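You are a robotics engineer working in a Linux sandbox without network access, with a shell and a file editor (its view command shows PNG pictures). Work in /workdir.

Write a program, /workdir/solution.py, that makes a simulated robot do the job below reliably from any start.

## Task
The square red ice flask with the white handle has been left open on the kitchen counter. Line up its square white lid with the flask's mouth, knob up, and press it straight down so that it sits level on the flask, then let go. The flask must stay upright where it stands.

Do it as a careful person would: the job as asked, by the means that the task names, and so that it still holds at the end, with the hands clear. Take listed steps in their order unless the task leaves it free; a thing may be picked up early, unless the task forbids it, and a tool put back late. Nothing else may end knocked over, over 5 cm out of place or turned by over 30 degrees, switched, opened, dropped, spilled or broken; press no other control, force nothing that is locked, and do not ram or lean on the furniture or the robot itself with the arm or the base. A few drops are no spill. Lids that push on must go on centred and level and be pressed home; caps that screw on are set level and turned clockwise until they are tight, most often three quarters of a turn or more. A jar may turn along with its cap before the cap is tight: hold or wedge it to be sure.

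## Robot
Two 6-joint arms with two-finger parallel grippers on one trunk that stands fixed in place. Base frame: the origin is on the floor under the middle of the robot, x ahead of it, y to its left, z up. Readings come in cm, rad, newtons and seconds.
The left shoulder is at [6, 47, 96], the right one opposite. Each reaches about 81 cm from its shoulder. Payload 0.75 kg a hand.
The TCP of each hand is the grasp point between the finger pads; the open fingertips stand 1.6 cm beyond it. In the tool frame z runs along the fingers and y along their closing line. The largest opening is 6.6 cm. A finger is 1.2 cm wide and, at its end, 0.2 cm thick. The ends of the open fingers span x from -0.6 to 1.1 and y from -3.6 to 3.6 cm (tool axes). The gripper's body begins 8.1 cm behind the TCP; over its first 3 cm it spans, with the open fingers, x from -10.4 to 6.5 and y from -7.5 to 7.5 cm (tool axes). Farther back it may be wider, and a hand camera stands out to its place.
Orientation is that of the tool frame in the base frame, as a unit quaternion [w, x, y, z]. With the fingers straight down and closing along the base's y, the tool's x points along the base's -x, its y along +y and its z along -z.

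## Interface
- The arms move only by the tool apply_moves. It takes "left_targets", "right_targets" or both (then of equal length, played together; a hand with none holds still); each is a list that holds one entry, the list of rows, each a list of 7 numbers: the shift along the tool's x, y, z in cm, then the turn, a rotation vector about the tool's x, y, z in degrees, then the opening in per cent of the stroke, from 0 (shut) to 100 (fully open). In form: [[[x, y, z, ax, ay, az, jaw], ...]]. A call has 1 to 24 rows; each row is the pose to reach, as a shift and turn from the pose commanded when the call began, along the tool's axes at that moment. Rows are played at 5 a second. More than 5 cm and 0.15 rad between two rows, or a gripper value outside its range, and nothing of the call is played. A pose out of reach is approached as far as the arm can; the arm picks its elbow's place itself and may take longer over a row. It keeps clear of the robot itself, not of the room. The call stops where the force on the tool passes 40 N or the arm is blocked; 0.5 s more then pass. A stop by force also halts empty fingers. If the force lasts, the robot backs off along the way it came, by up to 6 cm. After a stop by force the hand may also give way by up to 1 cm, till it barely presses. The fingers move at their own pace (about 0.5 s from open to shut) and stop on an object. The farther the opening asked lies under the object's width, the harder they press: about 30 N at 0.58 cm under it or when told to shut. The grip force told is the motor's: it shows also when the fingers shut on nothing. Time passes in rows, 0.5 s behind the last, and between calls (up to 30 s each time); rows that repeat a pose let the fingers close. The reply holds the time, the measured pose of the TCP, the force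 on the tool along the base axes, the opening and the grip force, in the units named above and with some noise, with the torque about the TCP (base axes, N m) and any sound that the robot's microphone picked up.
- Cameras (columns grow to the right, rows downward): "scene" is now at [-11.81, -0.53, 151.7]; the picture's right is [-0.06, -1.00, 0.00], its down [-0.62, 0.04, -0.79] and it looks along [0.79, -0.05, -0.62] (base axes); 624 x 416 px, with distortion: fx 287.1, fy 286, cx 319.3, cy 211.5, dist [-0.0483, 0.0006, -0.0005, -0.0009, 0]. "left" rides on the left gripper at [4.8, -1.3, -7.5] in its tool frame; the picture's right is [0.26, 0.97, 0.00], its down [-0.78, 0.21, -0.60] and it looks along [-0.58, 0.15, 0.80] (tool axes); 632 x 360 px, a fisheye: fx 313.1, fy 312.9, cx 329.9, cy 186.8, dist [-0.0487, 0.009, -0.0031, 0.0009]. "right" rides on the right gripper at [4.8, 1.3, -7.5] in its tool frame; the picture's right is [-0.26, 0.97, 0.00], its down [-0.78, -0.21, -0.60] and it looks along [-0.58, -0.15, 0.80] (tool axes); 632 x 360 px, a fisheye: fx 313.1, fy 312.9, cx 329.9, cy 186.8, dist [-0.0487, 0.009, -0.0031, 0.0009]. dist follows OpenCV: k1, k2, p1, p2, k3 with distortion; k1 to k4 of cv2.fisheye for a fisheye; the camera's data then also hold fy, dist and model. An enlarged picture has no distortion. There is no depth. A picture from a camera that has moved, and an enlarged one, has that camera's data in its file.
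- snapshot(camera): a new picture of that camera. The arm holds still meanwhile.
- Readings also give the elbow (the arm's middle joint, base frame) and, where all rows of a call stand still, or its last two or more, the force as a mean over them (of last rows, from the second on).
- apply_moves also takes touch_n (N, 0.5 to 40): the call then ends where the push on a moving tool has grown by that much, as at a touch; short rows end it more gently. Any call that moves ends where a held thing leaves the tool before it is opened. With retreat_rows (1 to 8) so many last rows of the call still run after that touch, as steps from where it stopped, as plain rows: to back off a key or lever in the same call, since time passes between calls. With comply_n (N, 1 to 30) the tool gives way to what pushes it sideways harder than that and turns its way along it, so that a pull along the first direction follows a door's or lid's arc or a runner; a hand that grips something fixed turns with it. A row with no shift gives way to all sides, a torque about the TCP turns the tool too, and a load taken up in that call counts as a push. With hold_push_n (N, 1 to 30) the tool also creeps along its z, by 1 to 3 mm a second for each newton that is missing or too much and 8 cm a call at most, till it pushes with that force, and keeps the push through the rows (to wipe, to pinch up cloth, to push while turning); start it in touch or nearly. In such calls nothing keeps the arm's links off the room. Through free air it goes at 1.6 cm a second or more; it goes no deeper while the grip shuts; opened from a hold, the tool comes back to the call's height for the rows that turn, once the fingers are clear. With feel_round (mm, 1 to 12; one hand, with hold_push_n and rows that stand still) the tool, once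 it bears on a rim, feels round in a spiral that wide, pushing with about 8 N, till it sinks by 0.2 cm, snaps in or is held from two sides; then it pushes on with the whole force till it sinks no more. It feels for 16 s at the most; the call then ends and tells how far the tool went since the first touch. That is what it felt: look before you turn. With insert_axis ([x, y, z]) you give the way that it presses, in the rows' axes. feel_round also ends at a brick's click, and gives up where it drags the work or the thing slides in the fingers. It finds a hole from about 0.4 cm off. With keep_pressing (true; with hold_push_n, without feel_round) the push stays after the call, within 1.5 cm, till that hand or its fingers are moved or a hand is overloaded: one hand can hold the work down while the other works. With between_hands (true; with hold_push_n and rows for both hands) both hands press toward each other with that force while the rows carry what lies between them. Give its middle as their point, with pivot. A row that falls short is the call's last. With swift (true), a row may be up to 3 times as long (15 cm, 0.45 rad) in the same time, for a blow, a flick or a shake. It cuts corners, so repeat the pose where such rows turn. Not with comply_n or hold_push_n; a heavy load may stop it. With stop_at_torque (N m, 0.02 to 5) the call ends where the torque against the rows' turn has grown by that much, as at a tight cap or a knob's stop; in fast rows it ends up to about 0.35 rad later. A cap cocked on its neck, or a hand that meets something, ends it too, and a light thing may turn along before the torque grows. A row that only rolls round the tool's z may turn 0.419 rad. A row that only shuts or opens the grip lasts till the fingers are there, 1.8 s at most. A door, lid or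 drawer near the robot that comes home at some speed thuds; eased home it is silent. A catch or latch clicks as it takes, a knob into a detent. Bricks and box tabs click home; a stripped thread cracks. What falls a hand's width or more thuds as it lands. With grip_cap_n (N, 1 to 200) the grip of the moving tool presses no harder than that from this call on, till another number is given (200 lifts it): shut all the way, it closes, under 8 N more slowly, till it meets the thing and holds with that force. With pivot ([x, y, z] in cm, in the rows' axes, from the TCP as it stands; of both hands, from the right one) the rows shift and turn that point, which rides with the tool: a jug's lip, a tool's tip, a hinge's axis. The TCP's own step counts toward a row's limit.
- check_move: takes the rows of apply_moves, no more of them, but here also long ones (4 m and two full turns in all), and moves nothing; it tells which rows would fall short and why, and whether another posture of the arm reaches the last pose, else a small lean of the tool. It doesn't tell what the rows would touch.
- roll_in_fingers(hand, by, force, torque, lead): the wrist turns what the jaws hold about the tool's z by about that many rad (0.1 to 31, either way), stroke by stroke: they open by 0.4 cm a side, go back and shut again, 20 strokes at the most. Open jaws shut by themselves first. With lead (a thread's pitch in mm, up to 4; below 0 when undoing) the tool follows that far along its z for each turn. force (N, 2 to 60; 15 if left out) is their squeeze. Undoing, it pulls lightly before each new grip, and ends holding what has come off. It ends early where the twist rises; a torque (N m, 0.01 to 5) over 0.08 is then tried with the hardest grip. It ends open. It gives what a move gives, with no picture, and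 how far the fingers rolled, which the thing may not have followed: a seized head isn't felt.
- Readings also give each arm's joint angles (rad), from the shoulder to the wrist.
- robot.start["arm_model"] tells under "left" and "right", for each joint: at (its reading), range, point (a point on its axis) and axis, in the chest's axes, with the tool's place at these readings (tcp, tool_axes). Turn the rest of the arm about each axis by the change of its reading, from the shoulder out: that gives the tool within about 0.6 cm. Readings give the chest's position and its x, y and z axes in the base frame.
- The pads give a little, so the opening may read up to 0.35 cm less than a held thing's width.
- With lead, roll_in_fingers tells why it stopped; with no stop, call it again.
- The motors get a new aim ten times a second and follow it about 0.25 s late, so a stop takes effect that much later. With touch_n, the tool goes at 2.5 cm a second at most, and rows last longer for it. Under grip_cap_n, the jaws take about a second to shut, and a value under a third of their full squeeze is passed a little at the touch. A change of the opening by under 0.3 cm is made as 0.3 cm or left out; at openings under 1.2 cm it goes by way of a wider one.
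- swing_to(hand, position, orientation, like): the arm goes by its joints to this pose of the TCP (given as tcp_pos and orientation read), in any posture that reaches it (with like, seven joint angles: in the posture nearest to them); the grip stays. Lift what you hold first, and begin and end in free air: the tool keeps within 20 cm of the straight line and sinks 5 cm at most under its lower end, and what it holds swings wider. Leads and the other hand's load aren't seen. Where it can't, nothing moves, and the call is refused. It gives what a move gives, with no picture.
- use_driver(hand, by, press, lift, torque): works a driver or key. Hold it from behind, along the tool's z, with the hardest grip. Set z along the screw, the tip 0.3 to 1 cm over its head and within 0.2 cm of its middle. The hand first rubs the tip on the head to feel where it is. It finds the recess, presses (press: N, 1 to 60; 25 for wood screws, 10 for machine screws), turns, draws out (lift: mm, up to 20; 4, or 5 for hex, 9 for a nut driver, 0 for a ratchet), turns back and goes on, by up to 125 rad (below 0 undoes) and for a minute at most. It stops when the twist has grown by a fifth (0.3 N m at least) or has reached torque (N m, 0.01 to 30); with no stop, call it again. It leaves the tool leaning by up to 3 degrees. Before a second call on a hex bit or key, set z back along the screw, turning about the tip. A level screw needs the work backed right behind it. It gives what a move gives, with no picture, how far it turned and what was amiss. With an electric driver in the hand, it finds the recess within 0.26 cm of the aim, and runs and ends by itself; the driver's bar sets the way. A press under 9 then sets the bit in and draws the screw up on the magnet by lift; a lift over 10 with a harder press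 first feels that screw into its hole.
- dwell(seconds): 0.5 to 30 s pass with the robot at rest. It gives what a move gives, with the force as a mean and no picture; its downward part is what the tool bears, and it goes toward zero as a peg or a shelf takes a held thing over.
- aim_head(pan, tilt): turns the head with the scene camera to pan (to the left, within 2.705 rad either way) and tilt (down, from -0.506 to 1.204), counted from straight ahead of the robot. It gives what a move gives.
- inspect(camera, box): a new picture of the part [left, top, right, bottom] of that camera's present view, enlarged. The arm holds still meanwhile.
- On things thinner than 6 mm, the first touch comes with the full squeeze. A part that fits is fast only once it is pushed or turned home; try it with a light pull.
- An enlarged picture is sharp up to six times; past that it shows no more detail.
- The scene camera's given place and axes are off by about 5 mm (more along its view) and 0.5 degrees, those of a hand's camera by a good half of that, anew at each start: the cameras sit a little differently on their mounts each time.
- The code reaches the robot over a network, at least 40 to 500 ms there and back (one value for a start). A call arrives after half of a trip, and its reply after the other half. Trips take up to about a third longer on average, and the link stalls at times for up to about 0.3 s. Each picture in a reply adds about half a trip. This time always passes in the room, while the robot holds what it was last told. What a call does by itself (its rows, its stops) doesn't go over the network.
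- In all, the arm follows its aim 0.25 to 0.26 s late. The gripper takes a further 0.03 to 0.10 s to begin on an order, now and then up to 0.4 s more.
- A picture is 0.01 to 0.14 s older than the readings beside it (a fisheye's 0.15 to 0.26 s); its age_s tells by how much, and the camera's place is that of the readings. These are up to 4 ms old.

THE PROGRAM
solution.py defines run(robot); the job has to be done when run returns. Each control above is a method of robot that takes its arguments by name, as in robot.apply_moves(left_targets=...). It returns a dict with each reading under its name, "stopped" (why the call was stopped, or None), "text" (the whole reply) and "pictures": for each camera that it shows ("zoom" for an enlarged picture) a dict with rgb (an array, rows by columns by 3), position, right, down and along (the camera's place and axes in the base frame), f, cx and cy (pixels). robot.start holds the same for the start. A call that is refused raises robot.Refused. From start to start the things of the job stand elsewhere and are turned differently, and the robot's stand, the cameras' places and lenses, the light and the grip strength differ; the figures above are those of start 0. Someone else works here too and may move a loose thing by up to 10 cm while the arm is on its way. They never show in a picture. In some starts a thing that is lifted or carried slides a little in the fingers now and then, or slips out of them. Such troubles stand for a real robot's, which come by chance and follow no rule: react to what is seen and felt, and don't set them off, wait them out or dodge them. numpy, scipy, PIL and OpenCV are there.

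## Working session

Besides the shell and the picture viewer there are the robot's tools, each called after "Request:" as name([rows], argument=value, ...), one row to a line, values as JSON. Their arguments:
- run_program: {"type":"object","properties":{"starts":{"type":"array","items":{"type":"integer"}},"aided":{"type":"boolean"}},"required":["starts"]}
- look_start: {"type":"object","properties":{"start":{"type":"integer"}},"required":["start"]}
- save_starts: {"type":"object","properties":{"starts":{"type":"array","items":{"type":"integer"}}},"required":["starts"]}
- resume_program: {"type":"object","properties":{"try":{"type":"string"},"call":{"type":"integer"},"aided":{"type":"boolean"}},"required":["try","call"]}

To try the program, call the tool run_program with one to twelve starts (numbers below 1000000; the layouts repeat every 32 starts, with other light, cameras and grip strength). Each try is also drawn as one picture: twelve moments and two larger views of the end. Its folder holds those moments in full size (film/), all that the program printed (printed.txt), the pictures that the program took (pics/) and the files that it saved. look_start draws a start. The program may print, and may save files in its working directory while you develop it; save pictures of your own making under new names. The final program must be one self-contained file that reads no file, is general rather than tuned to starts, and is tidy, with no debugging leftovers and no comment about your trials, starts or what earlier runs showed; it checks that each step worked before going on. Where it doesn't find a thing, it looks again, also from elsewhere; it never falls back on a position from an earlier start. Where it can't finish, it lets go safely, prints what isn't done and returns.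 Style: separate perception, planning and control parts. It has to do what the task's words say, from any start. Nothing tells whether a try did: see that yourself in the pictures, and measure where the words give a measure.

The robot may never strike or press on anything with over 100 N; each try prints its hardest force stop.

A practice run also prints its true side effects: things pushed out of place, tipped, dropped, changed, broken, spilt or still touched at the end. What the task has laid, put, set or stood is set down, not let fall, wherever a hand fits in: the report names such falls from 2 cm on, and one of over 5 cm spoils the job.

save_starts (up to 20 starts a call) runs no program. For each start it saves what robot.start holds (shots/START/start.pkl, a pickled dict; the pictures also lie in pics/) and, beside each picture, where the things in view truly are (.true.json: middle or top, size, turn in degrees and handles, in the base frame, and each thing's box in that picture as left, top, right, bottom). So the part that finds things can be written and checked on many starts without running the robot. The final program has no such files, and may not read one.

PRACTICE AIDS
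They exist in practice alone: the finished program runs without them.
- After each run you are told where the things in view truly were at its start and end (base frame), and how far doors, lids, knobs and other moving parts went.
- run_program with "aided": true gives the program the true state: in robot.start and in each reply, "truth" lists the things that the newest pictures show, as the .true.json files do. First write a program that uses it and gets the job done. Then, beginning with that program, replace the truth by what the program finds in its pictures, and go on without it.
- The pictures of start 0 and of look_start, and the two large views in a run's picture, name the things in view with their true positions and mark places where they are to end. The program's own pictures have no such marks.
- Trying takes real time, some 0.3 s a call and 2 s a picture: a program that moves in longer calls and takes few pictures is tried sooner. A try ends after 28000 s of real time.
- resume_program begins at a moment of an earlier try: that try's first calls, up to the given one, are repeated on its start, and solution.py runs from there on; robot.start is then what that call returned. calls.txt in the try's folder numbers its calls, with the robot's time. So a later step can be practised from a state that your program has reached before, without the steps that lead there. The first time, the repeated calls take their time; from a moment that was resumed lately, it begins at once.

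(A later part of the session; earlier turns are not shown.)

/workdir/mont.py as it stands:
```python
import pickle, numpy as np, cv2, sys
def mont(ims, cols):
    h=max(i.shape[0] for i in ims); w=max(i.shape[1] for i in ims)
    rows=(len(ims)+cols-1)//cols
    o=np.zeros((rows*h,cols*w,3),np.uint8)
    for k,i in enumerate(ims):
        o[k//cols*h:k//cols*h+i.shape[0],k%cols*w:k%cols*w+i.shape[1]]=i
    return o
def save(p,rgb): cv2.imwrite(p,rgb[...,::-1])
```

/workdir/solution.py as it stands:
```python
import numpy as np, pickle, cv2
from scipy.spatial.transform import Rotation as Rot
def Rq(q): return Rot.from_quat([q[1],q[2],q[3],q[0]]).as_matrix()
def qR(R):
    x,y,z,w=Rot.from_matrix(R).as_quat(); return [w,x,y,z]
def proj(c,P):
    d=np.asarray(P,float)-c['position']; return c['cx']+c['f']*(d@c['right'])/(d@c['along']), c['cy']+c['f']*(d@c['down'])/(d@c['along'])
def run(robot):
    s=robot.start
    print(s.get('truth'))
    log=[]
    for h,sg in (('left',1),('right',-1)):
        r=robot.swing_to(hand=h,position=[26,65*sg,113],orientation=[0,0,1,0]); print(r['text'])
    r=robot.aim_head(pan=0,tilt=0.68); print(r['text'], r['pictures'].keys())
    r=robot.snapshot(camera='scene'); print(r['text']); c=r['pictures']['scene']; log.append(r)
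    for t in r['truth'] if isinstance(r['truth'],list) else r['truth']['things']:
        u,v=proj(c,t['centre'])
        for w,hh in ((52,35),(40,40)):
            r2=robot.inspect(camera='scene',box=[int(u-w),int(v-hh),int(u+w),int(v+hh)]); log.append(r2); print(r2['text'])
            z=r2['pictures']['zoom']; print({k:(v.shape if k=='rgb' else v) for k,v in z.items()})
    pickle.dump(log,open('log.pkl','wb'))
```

Request:
run_program(starts=[0], aided=true)

```text
start 0: the program ran to its end; ended at 9 s after 8 calls; force stops 0; side effects: none; picture: runs/003_start0/film.png
truly, at the start (base frame, cm): ice flask lid middle [62.1, 13.5, 87.2], turned 151.0 degrees; ice flask middle [66.3, -14.8, 92.5], turned -13.0 degrees
truly, at the end (base frame, cm): ice flask lid middle [62.1, 13.5, 87.2], turned 151.0 degrees; ice flask middle [66.3, -14.8, 92.5], turned -13.0 degrees
s: [26.32, -65.24, 112.3]
right_orientation: [-0.011, -0.001, 1.0, 0.009]
right_wrist_force: [10.4, -8.6, 9.5]
right_wrist_torque: [0.21, 0.38, -0.03]
right_finger_gap: 6.6
right_finger_force: 0.0
right_joint angles: [-0.73, -0.248, 0.0, 1.627, -0.003, 1.791, -0.733]
right_elbow: [4.79, -45.89, 126.49]
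chest position: [0.0, -0.02, 95.99]
chest axes: [[1.0, 0.0, 0.0], [0.0, 1.0, 0.0], [0.0, 0.0, 1.0]]
head pan, tilt: [-0.059, 0.665]
t: 5.6
left_tcp_pos: [26.05, 65.07, 112.37]
left_orientation: [-0.009, -0.001, 1.0, -0.006]
left_wrist_force: [-2.1, -0.9, -4.8]
left_wrist_torque: [0.08, -0.14, -0.05]
left_finger_gap: 6.6
left_finger_force: 0.1
left_joint angles: [-0.731, -0.262, 0.0, 1.637, -0.003, 1.787, -0.731]
left_elbow: [4.5, 45.7, 126.49]
right_tcp_pos: [26.29, -65.25, 112.29]
right_orientation: [-0.011, -0.001, 1.0, 0.009]
right_wrist_force: [11.2, -8.1, 8.5]
right_wrist_torque: [0.18, 0.36, -0.04]
right_finger_gap: 6.6
right_finger_force: 0.0
right_joint angles: [-0.731, -0.248, 0.0, 1.627, -0.003, 1.791, -0.733]
right_elbow: [4.79, -45.89, 126.49]
chest position: [0.0, -0.02, 95.99]
chest axes: [[1.0, 0.0, 0.0], [0.0, 1.0, 0.0], [0.0, 0.0, 1.0]]
head pan, tilt: [0.0, 0.681] dict_keys([])
taken
5.86 times; it has an f, cx and cy of its own
{'position': array([-11.86,  -0.  , 151.56]), 'right': array([ 2.e-04, -1.e+00,  0.e+00]), 'down': array([-6.288e-01, -1.000e-04, -7.776e-01]), 'along': array([ 7.776e-01,  2.000e-04, -6.288e-01]), 'f': 1681.7, 'cx': 549.4, 'cy': 150.2, 'age_s': 0.026, 'rgb': (414, 624, 3)}
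5.13 times; it has an f, cx and cy of its own
{'position': array([-11.86,  -0.  , 151.56]), 'right': array([ 2.e-04, -1.e+00,  0.e+00]), 'down': array([-6.288e-01, -1.000e-04, -7.776e-01]), 'along': array([ 7.776e-01,  2.000e-04, -6.288e-01]), 'f': 1472.0, 'cx': 519.3, 'cy': 157.6, 'age_s': 0.05, 'rgb': (414, 624, 3)}
5.85 times; it has an f, cx and cy of its own
{'position': array([-11.86,  -0.  , 151.56]), 'right': array([ 2.e-04, -1.e+00,  0.e+00]), 'down': array([-6.288e-01, -1.000e-04, -7.776e-01]), 'along': array([ 7.776e-01,  2.000e-04, -6.288e-01]), 'f': 1679.5, 'cx': 60.1, 'cy': 263.1, 'age_s': 0.033, 'rgb': (414, 624, 3)}
5.13 times; it has an f, cx and cy of its own
{'position': array([-11.86,  -0.  , 151.56]), 'right': array([ 2.e-04, -1.e+00,  0.e+00]), 'down': array([-6.288e-01, -1.000e-04, -7.776e-01]), 'along': array([ 7.776e-01,  2.000e-04, -6.288e-01]), 'f': 1472.0, 'cx': 91.7, 'cy': 256.1, 'age_s': 0.047, 'rgb': (414, 624, 3)}
```

```bash
cd /workdir; ls -R runs/003_start0 | head -60; python3 -c "
from mont import *
L=pickle.load(open('runs/003_start0/log.pkl','rb'))
ims=[cv2.resize(L[i]['pictures']['zoom']['rgb'],None,fx=1.5,fy=1.5,interpolation=cv2.INTER_CUBIC) for i in (1,3)]
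save('view/a.png',mont(ims,2)); print(L[0]['truth']); print(L[0].keys())
"; cat runs/003_start0/calls.txt
```

```text
runs/003_start0:
calls.txt
film
film.png
log.pkl
pics
printed.txt
solution.py

runs/003_start0/film:
00_0s.png
01_0s.png
02_6s.png
03_6s.png
04_6s.png
05_6s.png
06_6s.png
07_6s.png
08_6s.png
09_6s.png
10_9s.png
11_9s.png

runs/003_start0/pics:
000_left.json
000_left.png
000_right.json
000_right.png
000_scene.json
000_scene.png
005_scene.json
005_scene.png
006_zoom.json
006_zoom.png
007_zoom.json
007_zoom.png
008_zoom.json
008_zoom.png
009_zoom.json
009_zoom.png
[{'name': 'ice flask lid', 'centre': [62.1, 13.5, 87.2], 'size': [14.2, 14.2, 4.5], 'yaw': 151.0, 'tilt': 0, 'foot_top_z': [85.0, 89.5]}, {'name': 'ice flask', 'centre': [66.3, -14.8, 92.5], 'size': [16.0, 14.4, 15.0], 'yaw': -13.0, 'tilt': 0, 'foot_top_z': [85.0, 100.0]}]
dict_keys(['stopped', 'text', 'taken', 'truth', 'pictures'])
1 1.0 s swing_to
2 4.1 s swing_to
3 5.6 s aim_head
4 6.1 s snapshot
5 6.8 s inspect
6 7.5 s inspect
7 8.1 s inspect
8 8.8 s inspect
```

View /workdir/view/a.png

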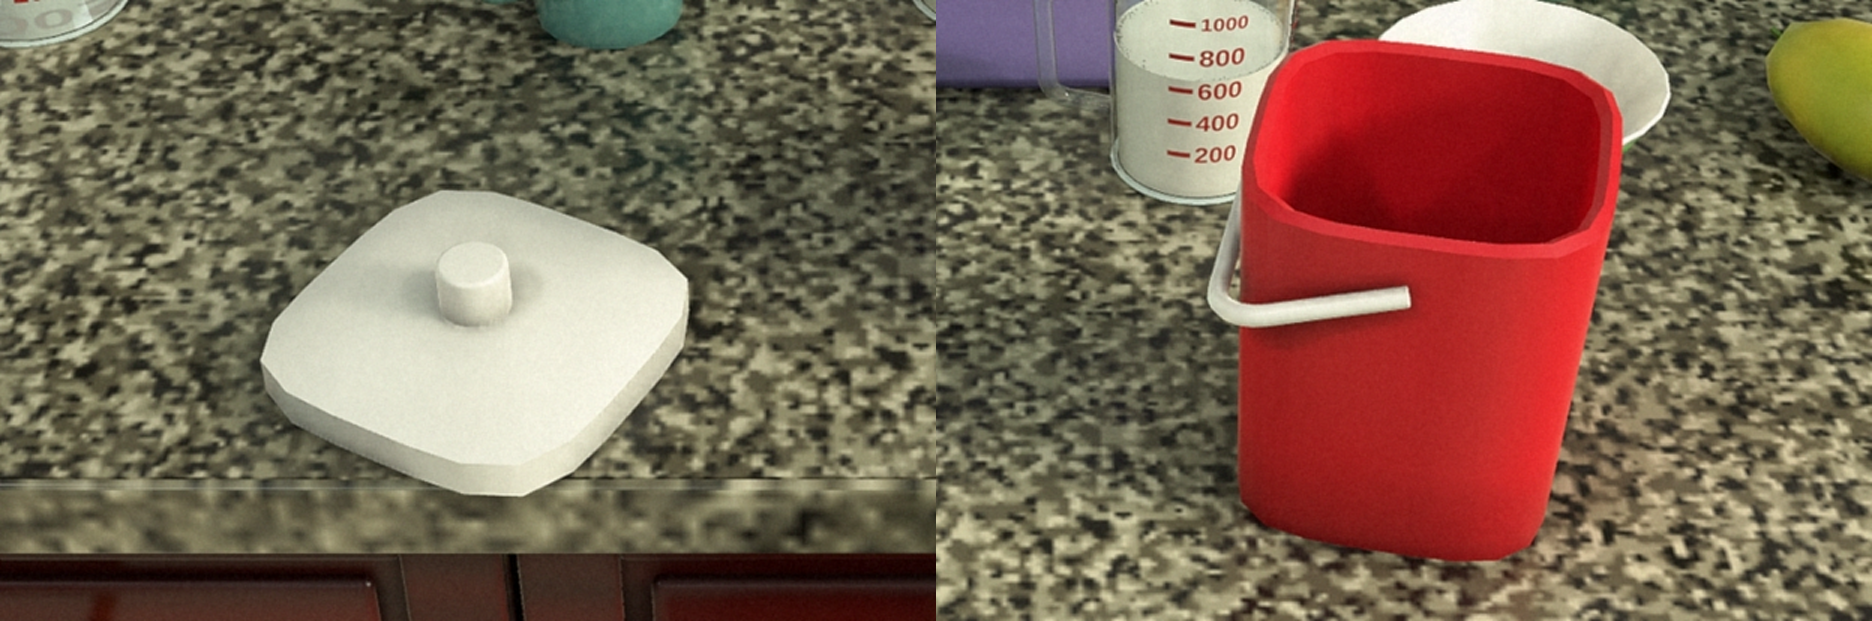

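```bash
cd /workdir; cat >> mont.py <<'E'
def project(c,P):
    d=np.asarray(P,float)-c['position']
    x=d@c['right'];y=d@c['down'];z=d@c['along']
    fy=c.get('fy',c['f']); m=c.get('model')
    if m=='fisheye':
        r=np.hypot(x,y)+1e-9; th=np.arctan2(r,z); k=c['dist']
        td=th*(1+k[0]*th**2+k[1]*th**4+k[2]*th**6+k[3]*th**8); a=x/r*td;b=y/r*td
    else:
        a=x/z;b=y/z
        if 'dist' in c:
            k1,k2,p1,p2,k3=c['dist']; r2=a*a+b*b; g=1+k1*r2+k2*r2**2+k3*r2**3
            a,b=a*g+2*p1*a*b+p2*(r2+2*a*a), b*g+p1*(r2+2*b*b)+2*p2*a*b
    return np.stack([c['cx']+c['f']*a,c['cy']+fy*b],-1)
def rect(c,cen,yaw,z,half=9,res=50):
    g=np.arange(-half*res,half*res)/res; X,Y=np.meshgrid(g,-g); cs,sn=np.cos(np.radians(yaw)),np.sin(np.radians(yaw))
    P=np.stack([cen[0]+cs*X-sn*Y,cen[1]+sn*X+cs*Y,np.full_like(X,z)],-1); uv=project(c,P).astype(np.float32)
    return cv2.remap(c['rgb'],uv[...,0],uv[...,1],cv2.INTER_CUBIC)
E
python3 -c "
from mont import *
L=pickle.load(open('runs/003_start0/log.pkl','rb'))
a=rect(L[1]['pictures']['zoom'],[62.1,13.5],151-270,87,9,45); b=rect(L[3]['pictures']['zoom'],[66.3,-14.8],-13-90,100,9,45)
for im in (a,b):
  im[::45,::3]=(0,0,255); im[::3,::45]=(0,0,255)
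save('view/a.png',mont([a,b],2))
ims=[]
for s in range(0,32):
    d=pickle.load(open(f'shots/{s}/start.pkl','rb')); c=d['pictures']['scene']
    X,Y=np.meshgrid(np.arange(95,40,-0.25),np.arange(50,-40,-0.25),indexing='ij')
    uv=project(c,np.stack([X,Y,np.full_like(X,85)],-1)).astype(np.float32)
    im=cv2.remap(c['rgb'],uv[...,0],uv[...,1],cv2.INTER_CUBIC); im[20::40,::4]=(0,255,255); im[::4,200]=(0,255,255)
    cv2.putText(im,str(s),(5,25),0,1,(255,255,0),2); ims.append(im)
save('view/b.png',mont(ims[:20],5))
"
```

```text
(no output)
```

View /workdir/view/a.png

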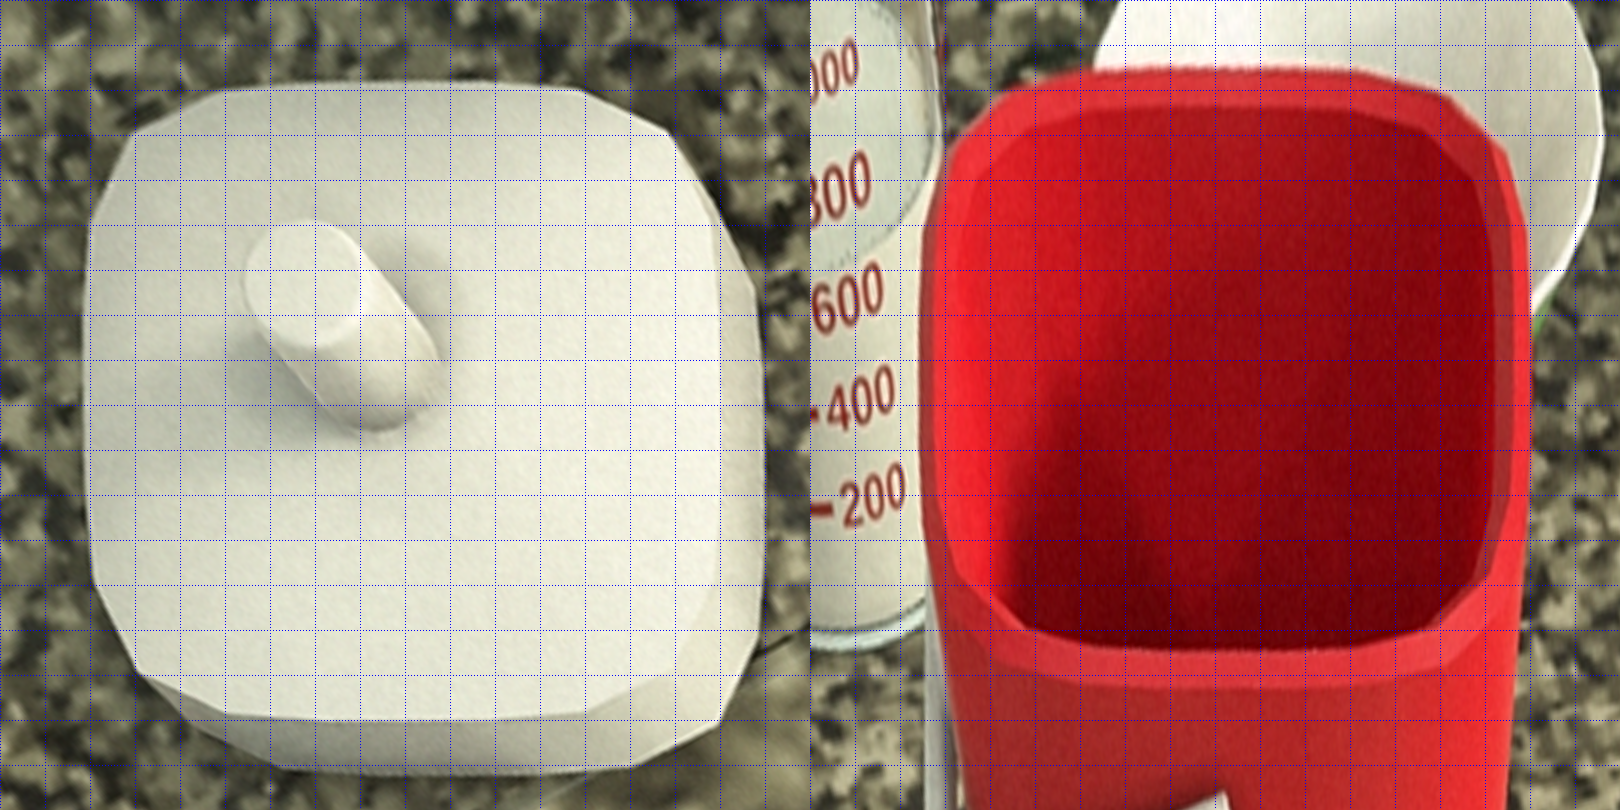

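View /workdir/view/b.png

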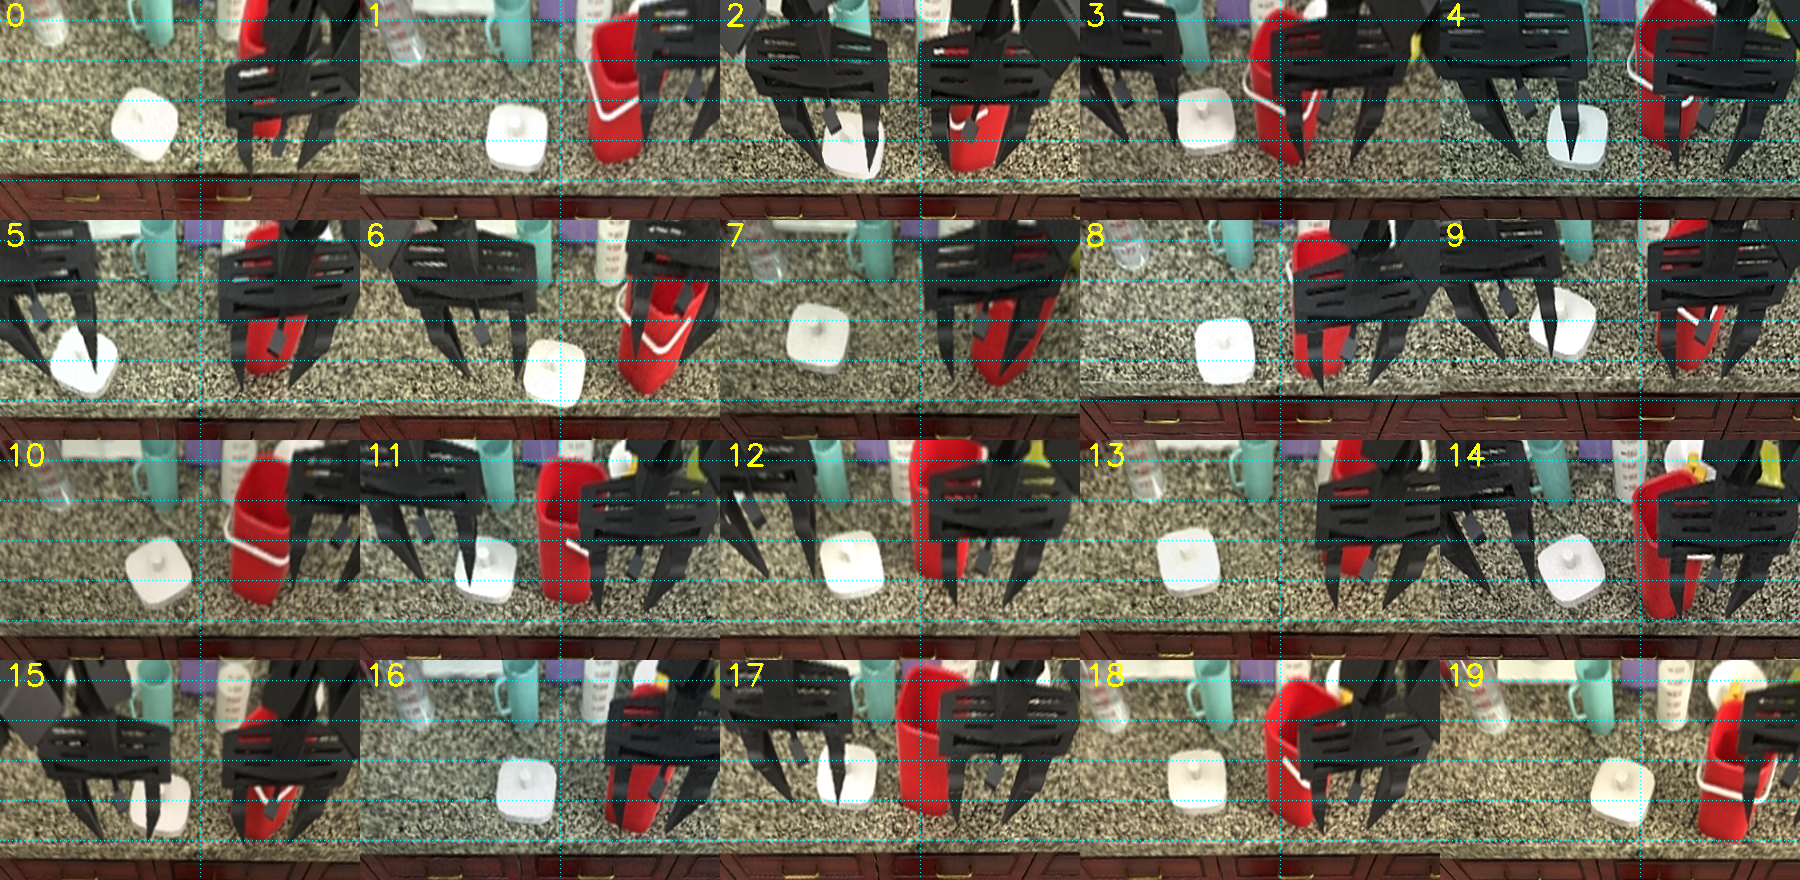

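```bash
cd /workdir
cat > base.py <<'E'
import numpy as np, pickle, cv2
from scipy.spatial.transform import Rotation as Rot
np.set_printoptions(precision=2,suppress=True,linewidth=200)
def Rq(q): return Rot.from_quat([q[1],q[2],q[3],q[0]]).as_matrix()
def qR(R):
    x,y,z,w=Rot.from_matrix(R).as_quat(); return [float(w),float(x),float(y),float(z)]
def project(c,P):
    d=np.asarray(P,float)-c['position']
    x=d@c['right'];y=d@c['down'];z=d@c['along']
    fy=c.get('fy',c['f']); m=c.get('model')
    if m=='fisheye':
        r=np.hypot(x,y)+1e-9; th=np.arctan2(r,z); k=c['dist']
        td=th*(1+k[0]*th**2+k[1]*th**4+k[2]*th**6+k[3]*th**8); a=x/r*td;b=y/r*td
    else:
        a=x/z;b=y/z
        if 'dist' in c:
            k1,k2,p1,p2,k3=c['dist']; r2=a*a+b*b; g=1+k1*r2+k2*r2**2+k3*r2**3
            a,b=a*g+2*p1*a*b+p2*(r2+2*a*a), b*g+p1*(r2+2*b*b)+2*p2*a*b
    return np.stack([c['cx']+c['f']*a,c['cy']+fy*b],-1)
def toolR(yaw,pitch):
    a,t=np.radians([yaw,pitch]); z=np.array([np.cos(t)*np.cos(a),np.cos(t)*np.sin(a),-np.sin(t)]); y=np.array([-np.sin(a),np.cos(a),0]); return np.stack([np.cross(y,z),y,z],1)
SH={'left':np.array([6,47,96.]),'right':np.array([6,-47,96.])}
def azim(h,p): d=np.asarray(p)[:2]-SH[h][:2]; return np.degrees(np.arctan2(d[1],d[0]))
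class Bot:
    def __init__(s,robot):
        s.r=robot; s.st=dict(robot.start); s.jaw={'left':100,'right':100}; s.log=[]; s.cams=dict(robot.start['pictures'])
    def up(s,r,tag=''):
        s.st.update(r); s.cams.update(r.get('pictures',{})); s.log.append((tag,r)); return r
    def pose(s,h): return np.array(s.st[h+'_tcp_pos']),Rq(s.st[h+'_orientation'])
    def swing(s,h,p,R): return s.up(s.r.swing_to(hand=h,position=[float(x) for x in p],orientation=qR(R)))
    def rel(s,h,d,w=(0,0,0),jaw=None,step=3.,hold=0,n=None,**kw):
        p,R=s.pose(h); d=R.T@np.asarray(d,float); w=R.T@np.asarray(w,float)
        if jaw is not None: s.jaw[h]=jaw
        n=n or int(max(1,np.ceil(np.linalg.norm(d)/step),np.ceil(np.linalg.norm(w)/0.1)))
        rows=[[*map(float,d*k/n),*map(float,np.degrees(w)*k/n),s.jaw[h]] for k in list(range(1,n+1))+[n]*hold]
        return s.up(s.r.apply_moves(**{h+'_targets':[rows]},**kw))
    def go(s,h,p,R,it=1,**kw):
        for i in range(it):
            p0,R0=s.pose(h); r=s.rel(h,np.asarray(p)-p0,Rot.from_matrix(R@R0.T).as_rotvec(),**kw)
            p0,R0=s.pose(h); print(' go',h,'err',p0-p,np.degrees(Rot.from_matrix(R0@R.T).as_rotvec()),'F',r[h+'_wrist_force'],'wr %.1f'%np.linalg.norm(p0-20*R0[:,2]-SH[h]),r['stopped'])
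        return r
    def zoom(s,cam,P,half,tag=''):
        if cam!='scene' or 1: c=s.cams[cam]
        u,v=project(c,P); k=c['f']*half/np.linalg.norm(P-c['position']); H,W=c['rgb'].shape[:2]
        kw=k*W/H
        box=[int(max(0,u-kw)),int(max(0,v-k)),int(min(W,u+kw)),int(min(H,v+k))]
        return s.up(s.r.inspect(camera=cam,box=box),tag)['pictures']['zoom']
    def snap(s,cam,tag=''): return s.up(s.r.snapshot(camera=cam),tag)['pictures'][cam]
    def truth(s,name):
        for t in s.st['truth']:
            if t['name']==name: return t
    def show(s):
        print('  TRUTH',[(t['name'][4:],t['centre'],t['yaw'],t['tilt'],t['foot_top_z']) for t in s.st['truth']])
    def dump(s): pickle.dump(s.log,open('log.pkl','wb'))
E
cat > e1.py <<'E'
def run(robot):
    b=Bot(robot)
    try: main(b)
    finally: b.dump()
def main(b):
    b.swing('left',[26,65,113],toolR(0,90))
    b.up(b.r.aim_head(pan=0,tilt=0.68))
    # side profile: tool z along +y, closing axis along the view
    z=np.array([0,1.,0]); y=np.array([-0.74,0,0.67]); y/=np.linalg.norm(y); R=np.stack([np.cross(y,z),y,z],1)
    r=b.swing('right',[35,5,110],R); print(r['text'])
    b.snap('scene'); p,R=b.pose('right'); b.zoom('scene',p-6*R[:,2],12,'side')
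    r=b.rel('right',[0,0,0],jaw=40,hold=2); print(r['text'], r['pictures'].keys()); b.zoom('scene',p-4*R[:,2],7.5,'side')
    b.swing('right',[26,-65,113],toolR(0,90)); b.snap('scene')
    lid=np.array(b.truth('ice flask lid')['centre']); fl=np.array(b.truth('ice flask')['centre'])
    b.zoom('scene',lid,11,'lid'); b.zoom('scene',fl,11,'flask')
    h='right'; k=np.array([lid[0],lid[1],88.6]); R=toolR(azim(h,k),35)
    b.rel(h,[0,0,0],jaw=100)
    r=b.swing(h,[40,-18,113],R); print(r['text'])
    b.go(h,k+[0,0,22],R); b.go(h,k+[0,0,4],R,it=3)
    b.zoom('scene',lid,11,'pre')
    b.go(h,k,R,it=4,step=1); b.zoom('scene',lid,11,'at'); b.snap('right','at'); b.show()
    r=b.rel(h,[0,0,0],jaw=0,hold=3); print(r['text']); b.zoom('scene',lid,11,'shut'); b.snap('right','shut');b.show()
    b.rel(h,[0,0,5],step=1); b.zoom('scene',lid+[0,0,5],11,'lift'); b.show(); print(b.pose(h))
    b.go(h,k+[0,0,20],R); b.zoom('scene',lid+[0,0,20],11,'lift'); b.show(); print(b.pose(h))
    b.swing('left',[42,16,100],toolR(-45,15)); b.snap('left','under'); b.zoom('left',lid+[0,0,20],10,'under')
E
cat base.py e1.py > solution.py
```

```text
(no output)
```

Request:
run_program(starts=[6], aided=true)

```text
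start 6: the program crashed; ended at 37 s after 24 calls; force stops 0; side effects: none; picture: runs/004_start6/film.png
truly, at the start (base frame, cm): ice flask lid middle [55.9, 0.7, 87.2], turned 79.0 degrees; ice flask middle [58.6, -21.9, 92.5], turned 43.0 degrees
truly, at the end (base frame, cm): ice flask lid middle [55.9, 0.7, 87.2], turned 79.0 degrees; ice flask middle [58.6, -21.9, 92.5], turned 43.0 degrees; tea mug middle [80.2, 6.4, 89.5], turned 120.0 degrees; spoon drawer middle [70.7, -14.8, 70.9], slid to 0.0 (shut 0.0, open 36.0); milk jug middle [82.5, -11.3, 91.0], turned 90.0 degrees; chopstick drawer middle [70.7, 30.0, 70.9], slid to 0.0 (shut 0.0, open 36.0); fruit bowl middle [83.5, -28.0, 87.1], turned 0.0 degrees; water jug middle [81.7, 33.6, 92.0], turned 100.0 degrees; rice dispenser lever middle [87.7, 19.5, 108.8], slid to -0.0 (shut 0.0, open 3.0)
truly, parts that move: rice dispenser lever slides from 0 (shut) to 30 (open) mm: -0 at the start, -0 to -0 on the way, -0 at the end; unlock button slides from 0 (shut) to 3 (open) mm: -0 at the start, -0 to -0 on the way, -0 at the end; dispense button slides from 0 (shut) to 3 (open) mm: -0 at the start, -0 to -0 on the way, -0 at the end; reboil button slides from 0 (shut) to 3 (open) mm: -0 at the start, -0 to -0 on the way, -0 at the end; spoon drawer slides from 0 (shut) to 360 (open) mm: 0 at the start, 0 to 0 on the way, 0 at the end; chopstick drawer slides from 0 (shut) to 360 (open) mm: 0 at the start, 0 to 0 on the way, 0 at the end
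0.836, 0.353, 0.0, 1.639, 1.984, 0.831, -1.415]
right_elbow: [16.7, -35.22, 122.1]
right joints allow a turn about the tool's z of: [4.363, -1.571]
chest position: [0.01, -0.01, 95.99]
chest axes: [[1.0, 0.0, 0.0], [0.0, 1.0, 0.0], [0.0, 0.0, 1.0]]
head pan, tilt: [-0.002, 0.682] dict_keys([])
t: 21.6
left_tcp_pos: [26.21, 65.17, 112.38]
left_orientation: [-0.009, 0.0, 1.0, -0.011]
left_wrist_force: [3.9, 3.3, 2.8]
left_wrist_torque: [-0.18, 0.14, 0.03]
left_finger_gap: 6.6
left_finger_force: 0.0
left_joint angles: [-0.735, -0.251, 0.0, 1.628, 0.003, 1.794, -0.733]
left_elbow: [4.72, 45.79, 126.48]
right_tcp_pos: [40.29, -18.02, 112.02]
right_orientation: [0.415, -0.331, 0.831, 0.167]
right_wrist_force: [8.2, 5.4, 7.1]
right_wrist_torque: [-0.18, 0.38, 0.09]
right_finger_gap: 6.6
right_finger_force: 0.1
right_joint angles: [0.67, -0.227, 0.0, 1.883, 0.136, 0.564, -0.169]
right_elbow: [5.3, -47.59, 126.62]
chest position: [0.01, -0.01, 95.99]
chest axes: [[1.0, 0.0, 0.0], [0.0, 1.0, 0.0], [0.0, 0.0, 1.0]]
head pan, tilt: [-0.002, 0.682]
 go right err [-0.15 -0.09  0.74] [ 0.68 -0.95  0.26] F [-22.0, -23.2, -12.5] wr 58.6 None
 go right err [-0.03  0.17  0.58] [-0.16 -0.24 -0.03] F [5.2, 3.2, 5.5] wr 53.4 None
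 go right err [-0.15  0.16 -0.12] [-0.05  0.19 -0.01] F [4.0, 4.7, 5.9] wr 53.3 None
 go right err [-0.03  0.03 -0.15] [-0.01  0.21  0.13] F [-4.8, -3.3, 2.4] wr 53.3 None
 go right err [0.07 0.05 0.3 ] [ 0.05 -0.21  0.1 ] F [4.9, 3.9, 6.5] wr 52.9 None
 go right err [ 0.11 -0.03 -0.08] [ 0.12  0.04 -0.24] F [0.4, -1.7, 4.5] wr 52.8 None
 go right err [ 0.06 -0.09 -0.25] [ 0.02  0.17 -0.4 ] F [4.5, 1.8, 4.8] wr 52.8 None
 go right err [-0.06 -0.14 -0.45] [-0.43  0.15  0.2 ] F [8.8, 5.9, 3.2] wr 52.7 None
Traceback (most recent call last):
  File "solution.py", line 57, in run
    try: main(b)
         ~~~~^^^
  File "solution.py", line 75, in main
    b.go(h,k,R,it=4,step=1); b.zoom('scene',lid,11,'at'); b.snap('right','at'); b.show()
                                                                                ~~~~~~^^
  File "solution.py", line 53, in show
    print('  TRUTH',[(t['name'][4:],t['centre'],t['yaw'],t['tilt'],t['foot_top_z']) for t in s.st['truth']])
                                                ~^^^^^^^
KeyError: 'yaw'
```

```bash
cd /workdir; sed -i "s/for t in s.st\['truth'\]\])/for t in s.st['truth'] if 'flask' in t['name']])/" base.py
cat > sh.py <<'E'
import sys
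from mont import *
L=pickle.load(open(sys.argv[1]+'/log.pkl','rb')); tags=sys.argv[2].split(','); cols=int(sys.argv[3]) if len(sys.argv)>3 else 3
ims=[]
for i,(t,r) in enumerate(L):
    if t in tags:
        for k,c in r.get('pictures',{}).items():
            im=c['rgb'].copy(); cv2.putText(im,f'{i} {t}',(5,20),0,0.7,(255,255,0),2); ims.append(im)
save('view/a.png',mont(ims,cols))
E
python3 sh.py runs/004_start6 side,pre,at
```

```text
(no output)
```

View /workdir/view/a.png

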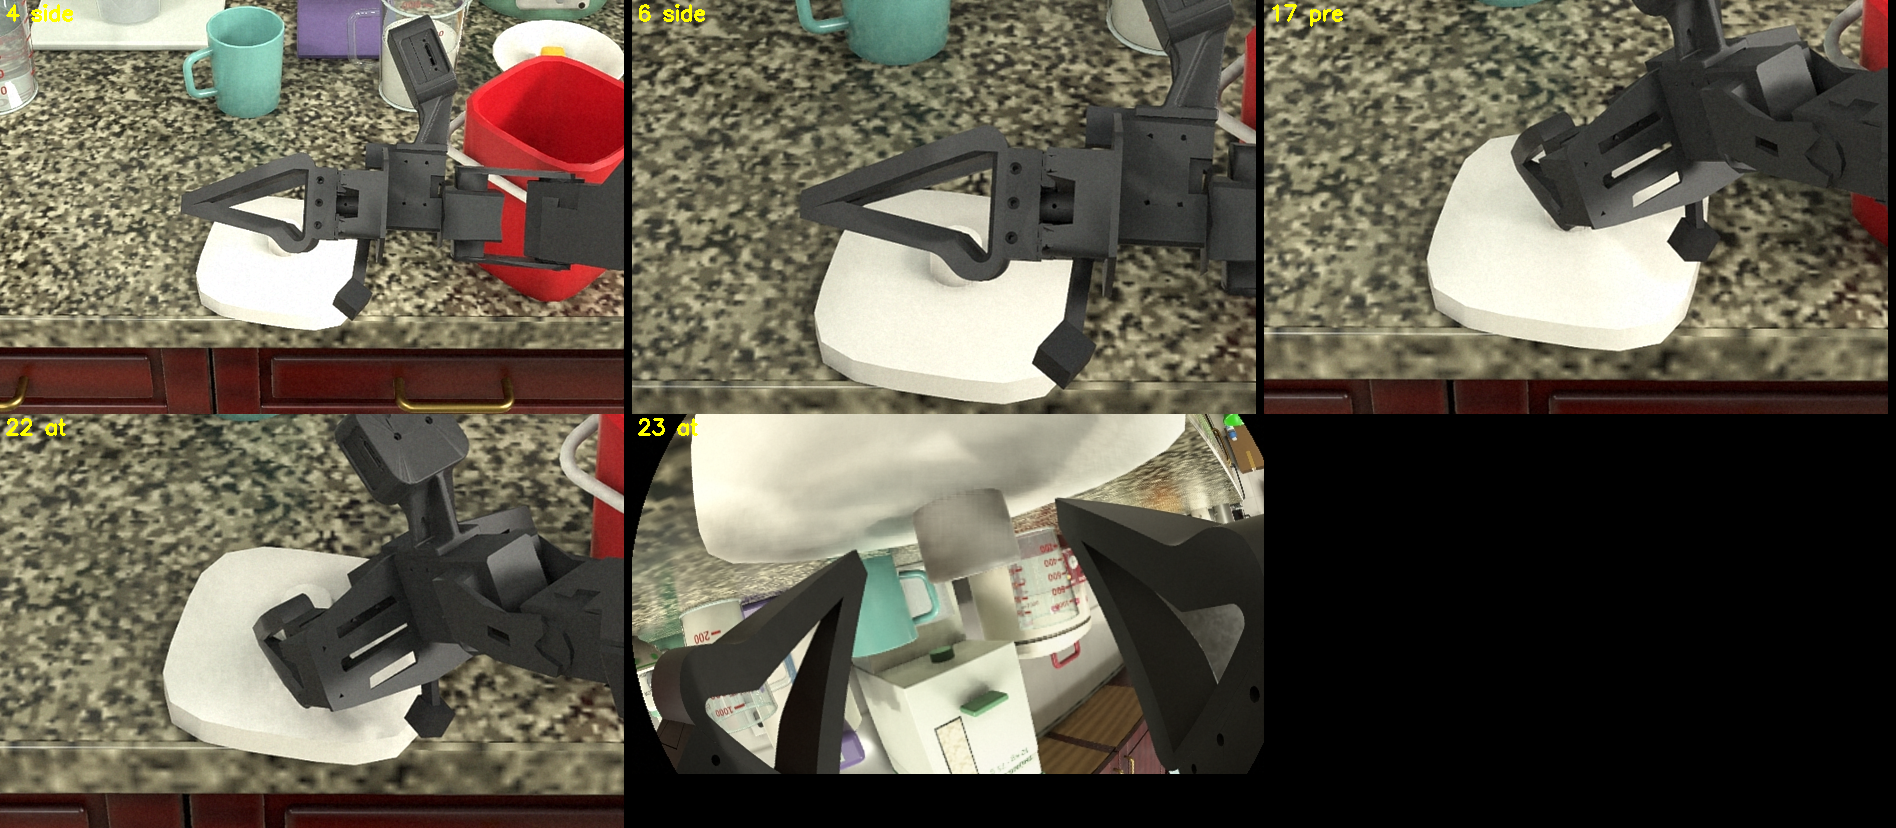

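```bash
cd /workdir
cat > e2.py <<'E'
def run(robot):
    b=Bot(robot)
    try: main(b)
    finally: b.dump()
def main(b):
    b.swing('left',[26,65,113],toolR(0,90))
    b.up(b.r.aim_head(pan=0,tilt=0.68))
    b.swing('right',[26,-65,113],toolR(0,90)); b.snap('scene')
    lid=np.array(b.truth('ice flask lid')['centre']); fl=np.array(b.truth('ice flask')['centre'])
    b.zoom('scene',lid,11,'lid'); b.zoom('scene',fl,11,'flask')
    h='left'; R=toolR(-20,25); u=np.array([np.cos(np.radians(-20)),np.sin(np.radians(-20)),0])
    b.swing(h,SH[h]+u*60+[0,0,14],R)
    for D in (66,70,72,73,74,75,75.5,76,74,72,70,60):
        b.go(h,SH[h]+u*D+[0,0,14],R,step=1)
    b.swing('left',[26,65,113],toolR(0,90))
    h='right'; k=np.array([lid[0],lid[1],88.7]); R=toolR(azim(h,k),30)
    r=b.swing(h,[40,-18,110],R)
    b.go(h,k+[0,0,12]-6*R[:,2],R); b.go(h,k+[0,0,4],R,it=1)
    b.snap('right','at')
    b.go(h,k,R,it=2,step=1); b.zoom('scene',lid,11,'at'); b.snap('right','at'); b.show()
    r=b.rel(h,[0,0,0],jaw=0,hold=3); print(r['right_finger_gap'],r['right_finger_force']); b.zoom('scene',lid,11,'shut'); b.snap('right','shut');b.show()
    b.rel(h,[0,0,5],step=1); b.zoom('scene',lid+[0,0,5],11,'lift'); b.show(); print(b.pose(h))
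    b.go(h,k+[0,0,18],R); b.zoom('scene',lid+[0,0,18],11,'lift'); b.show(); print(b.pose(h))
    b.swing('left',[42,16,97],toolR(-45,15)); b.snap('left','under'); b.zoom('left',lid+[0,0,18],10,'under')
E
cat base.py e2.py > solution.py
```

```text
(no output)
```

Request:
run_program(starts=[6], aided=true)

```text
start 6: the program ran to its end; ended at 67 s after 38 calls; force stops 1, the hardest at 40 N; side effects: ice flask lid is still touched; picture: runs/005_start6/film.png
truly, at the start (base frame, cm): ice flask lid middle [55.9, 0.7, 87.2], turned 79.0 degrees; ice flask middle [58.6, -21.9, 92.5], turned 43.0 degrees
truly, at the end (base frame, cm): ice flask lid middle [55.7, 0.4, 106.1], turned 79.0 degrees; ice flask middle [58.6, -21.9, 92.5], turned 43.0 degrees; tea mug middle [80.2, 6.4, 89.5], turned 120.0 degrees; milk jug middle [82.5, -11.3, 91.0], turned 90.0 degrees; rice dispenser lever middle [87.7, 19.5, 108.8], slid to -0.0 (shut 0.0, open 3.0); reboil button middle [94.0, -9.5, 111.3], slid to -0.0 (shut 0.0, open 0.3); chopstick drawer middle [70.7, 30.0, 70.9], slid to 0.0 (shut 0.0, open 36.0); spoon drawer middle [70.7, -14.8, 70.9], slid to 0.0 (shut 0.0, open 36.0)
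truly, parts that move: rice dispenser lever slides from 0 (shut) to 30 (open) mm: -0 at the start, -0 to -0 on the way, -0 at the end; cook button slides from 0 (shut) to 3 (open) mm: -0 at the start, -0 to -0 on the way, -0 at the end; chopstick drawer slides from 0 (shut) to 360 (open) mm: 0 at the start, 0 to 0 on the way, 0 at the end; unlock button slides from 0 (shut) to 3 (open) mm: -0 at the start, -0 to -0 on the way, -0 at the end; dispense button slides from 0 (shut) to 3 (open) mm: -0 at the start, -0 to -0 on the way, -0 at the end; reboil button slides from 0 (shut) to 3 (open) mm: -0 at the start, -0 to -0 on the way, -0 at the end; rice cooker lid turns from 0 (shut) to 92 (open) degrees: -0 at the start, -0 to -0 on the way, -0 at the end; spoon drawer slides from 0 (shut) to 360 (open) mm: 0 at the start, 0 to 0 on the way, 0 at the end
 go left err [-0.11 -0.2  -0.26] [0.19 0.23 1.12] F [-20.6, 10.1, -6.3] wr 52.8 None
 go left err [-3.84  1.15 -0.24] [0.29 0.21 1.18] F [-19.2, 8.1, -5.7] wr 52.9 None
 go left err [-2.47  0.56 -0.09] [0.12 0.14 1.23] F [-25.3, 10.0, -8.5] wr 56.1 None
 go left err [-1.77  0.25 -0.01] [ 0.11 -0.11  1.39] F [-29.4, 10.5, -9.1] wr 57.7 None
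 go left err [-1.85  0.27 -0.05] [-0.06 -0.34  1.58] F [-30.3, 13.5, -9.9] wr 58.4 None
 go left err [-1.81  0.24 -0.11] [-0.03 -0.35  1.74] F [-32.8, 14.2, -10.5] wr 59.4 None
 go left err [-1.68  0.14 -0.1 ] [-0.06 -0.34  1.58] F [-18.4, 7.1, -4.4] wr 60.0 None
 go left err [-1.9   0.17 -0.16] [-0.11 -0.49  1.83] F [-30.2, 12.0, -8.7] wr 60.2 None
 go left err [ 0.07 -0.57 -1.12] [0.19 0.29 1.8 ] F [21.0, -7.3, 7.0] wr 60.2 None
 go left err [ 0.82 -0.76 -2.08] [0.96 1.41 1.76] F [2.1, -1.4, 1.7] wr 59.0 stopped in row 3 (left hand): the force on the tool passed its limit at 40 N (the readings are from after the stop); the commanded pose is now the measured one
 go left err [ 0.79 -0.83 -2.22] [1.01 1.6  1.08] F [31.0, -13.3, 6.9] wr 57.1 None
 go left err [-0.21  0.    0.56] [-0.25 -0.95  0.84] F [19.3, -7.0, 4.1] wr 47.3 None
 go right err [-0.36 -0.2   0.92] [ 0.33 -0.34 -0.37] F [-14.3, -16.1, -4.0] wr 49.6 None
 go right err [-0.11  0.42  0.11] [ 0.11 -0.06  0.55] F [-18.1, -14.7, 0.8] wr 52.3 None
 go right err [0.3  0.24 0.67] [ 0.63 -0.45 -0.07] F [4.8, 3.3, 5.0] wr 52.1 None
 go right err [ 0.1   0.04 -0.07] [ 0.15 -0.09  0.02] F [3.3, 3.4, 5.6] wr 51.8 None
  TRUTH [('flask lid', [55.9, 0.7, 87.2], 79.0, 0, [85.0, 89.5]), ('flask', [58.6, -21.9, 92.5], 43.0, 0, [85.0, 100.0])]
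2.64 29.8
  TRUTH [('flask lid', [56.3, 0.2, 87.2], 79.0, 0, [85.0, 89.5]), ('flask', [58.6, -21.9, 92.5], 43.0, 0, [85.0, 100.0])]
  TRUTH [('flask lid', [55.8, -0.3, 88.2], 78.0, 1, [85.8, 90.7]), ('flask', [58.6, -21.9, 92.5], 43.0, 0, [85.0, 100.0])]
(array([55.72,  0.05, 89.45]), array([[-0.4 , -0.69,  0.61],
       [-0.38,  0.73,  0.57],
       [-0.83, -0.  , -0.55]]))
 go right err [-0.18 -0.15  0.01] [ 0.01 -0.15  0.06] F [-0.1, -0.6, -9.7] wr 55.5 None
  TRUTH [('flask lid', [55.7, 0.4, 105.6], 79.0, 3, [102.9, 108.3]), ('flask', [58.6, -21.9, 92.5], 43.0, 0, [85.0, 100.0])]
(array([ 55.72,   0.55, 106.71]), array([[-0.36, -0.69,  0.63],
       [-0.35,  0.72,  0.6 ],
       [-0.87, -0.  , -0.5 ]]))
```

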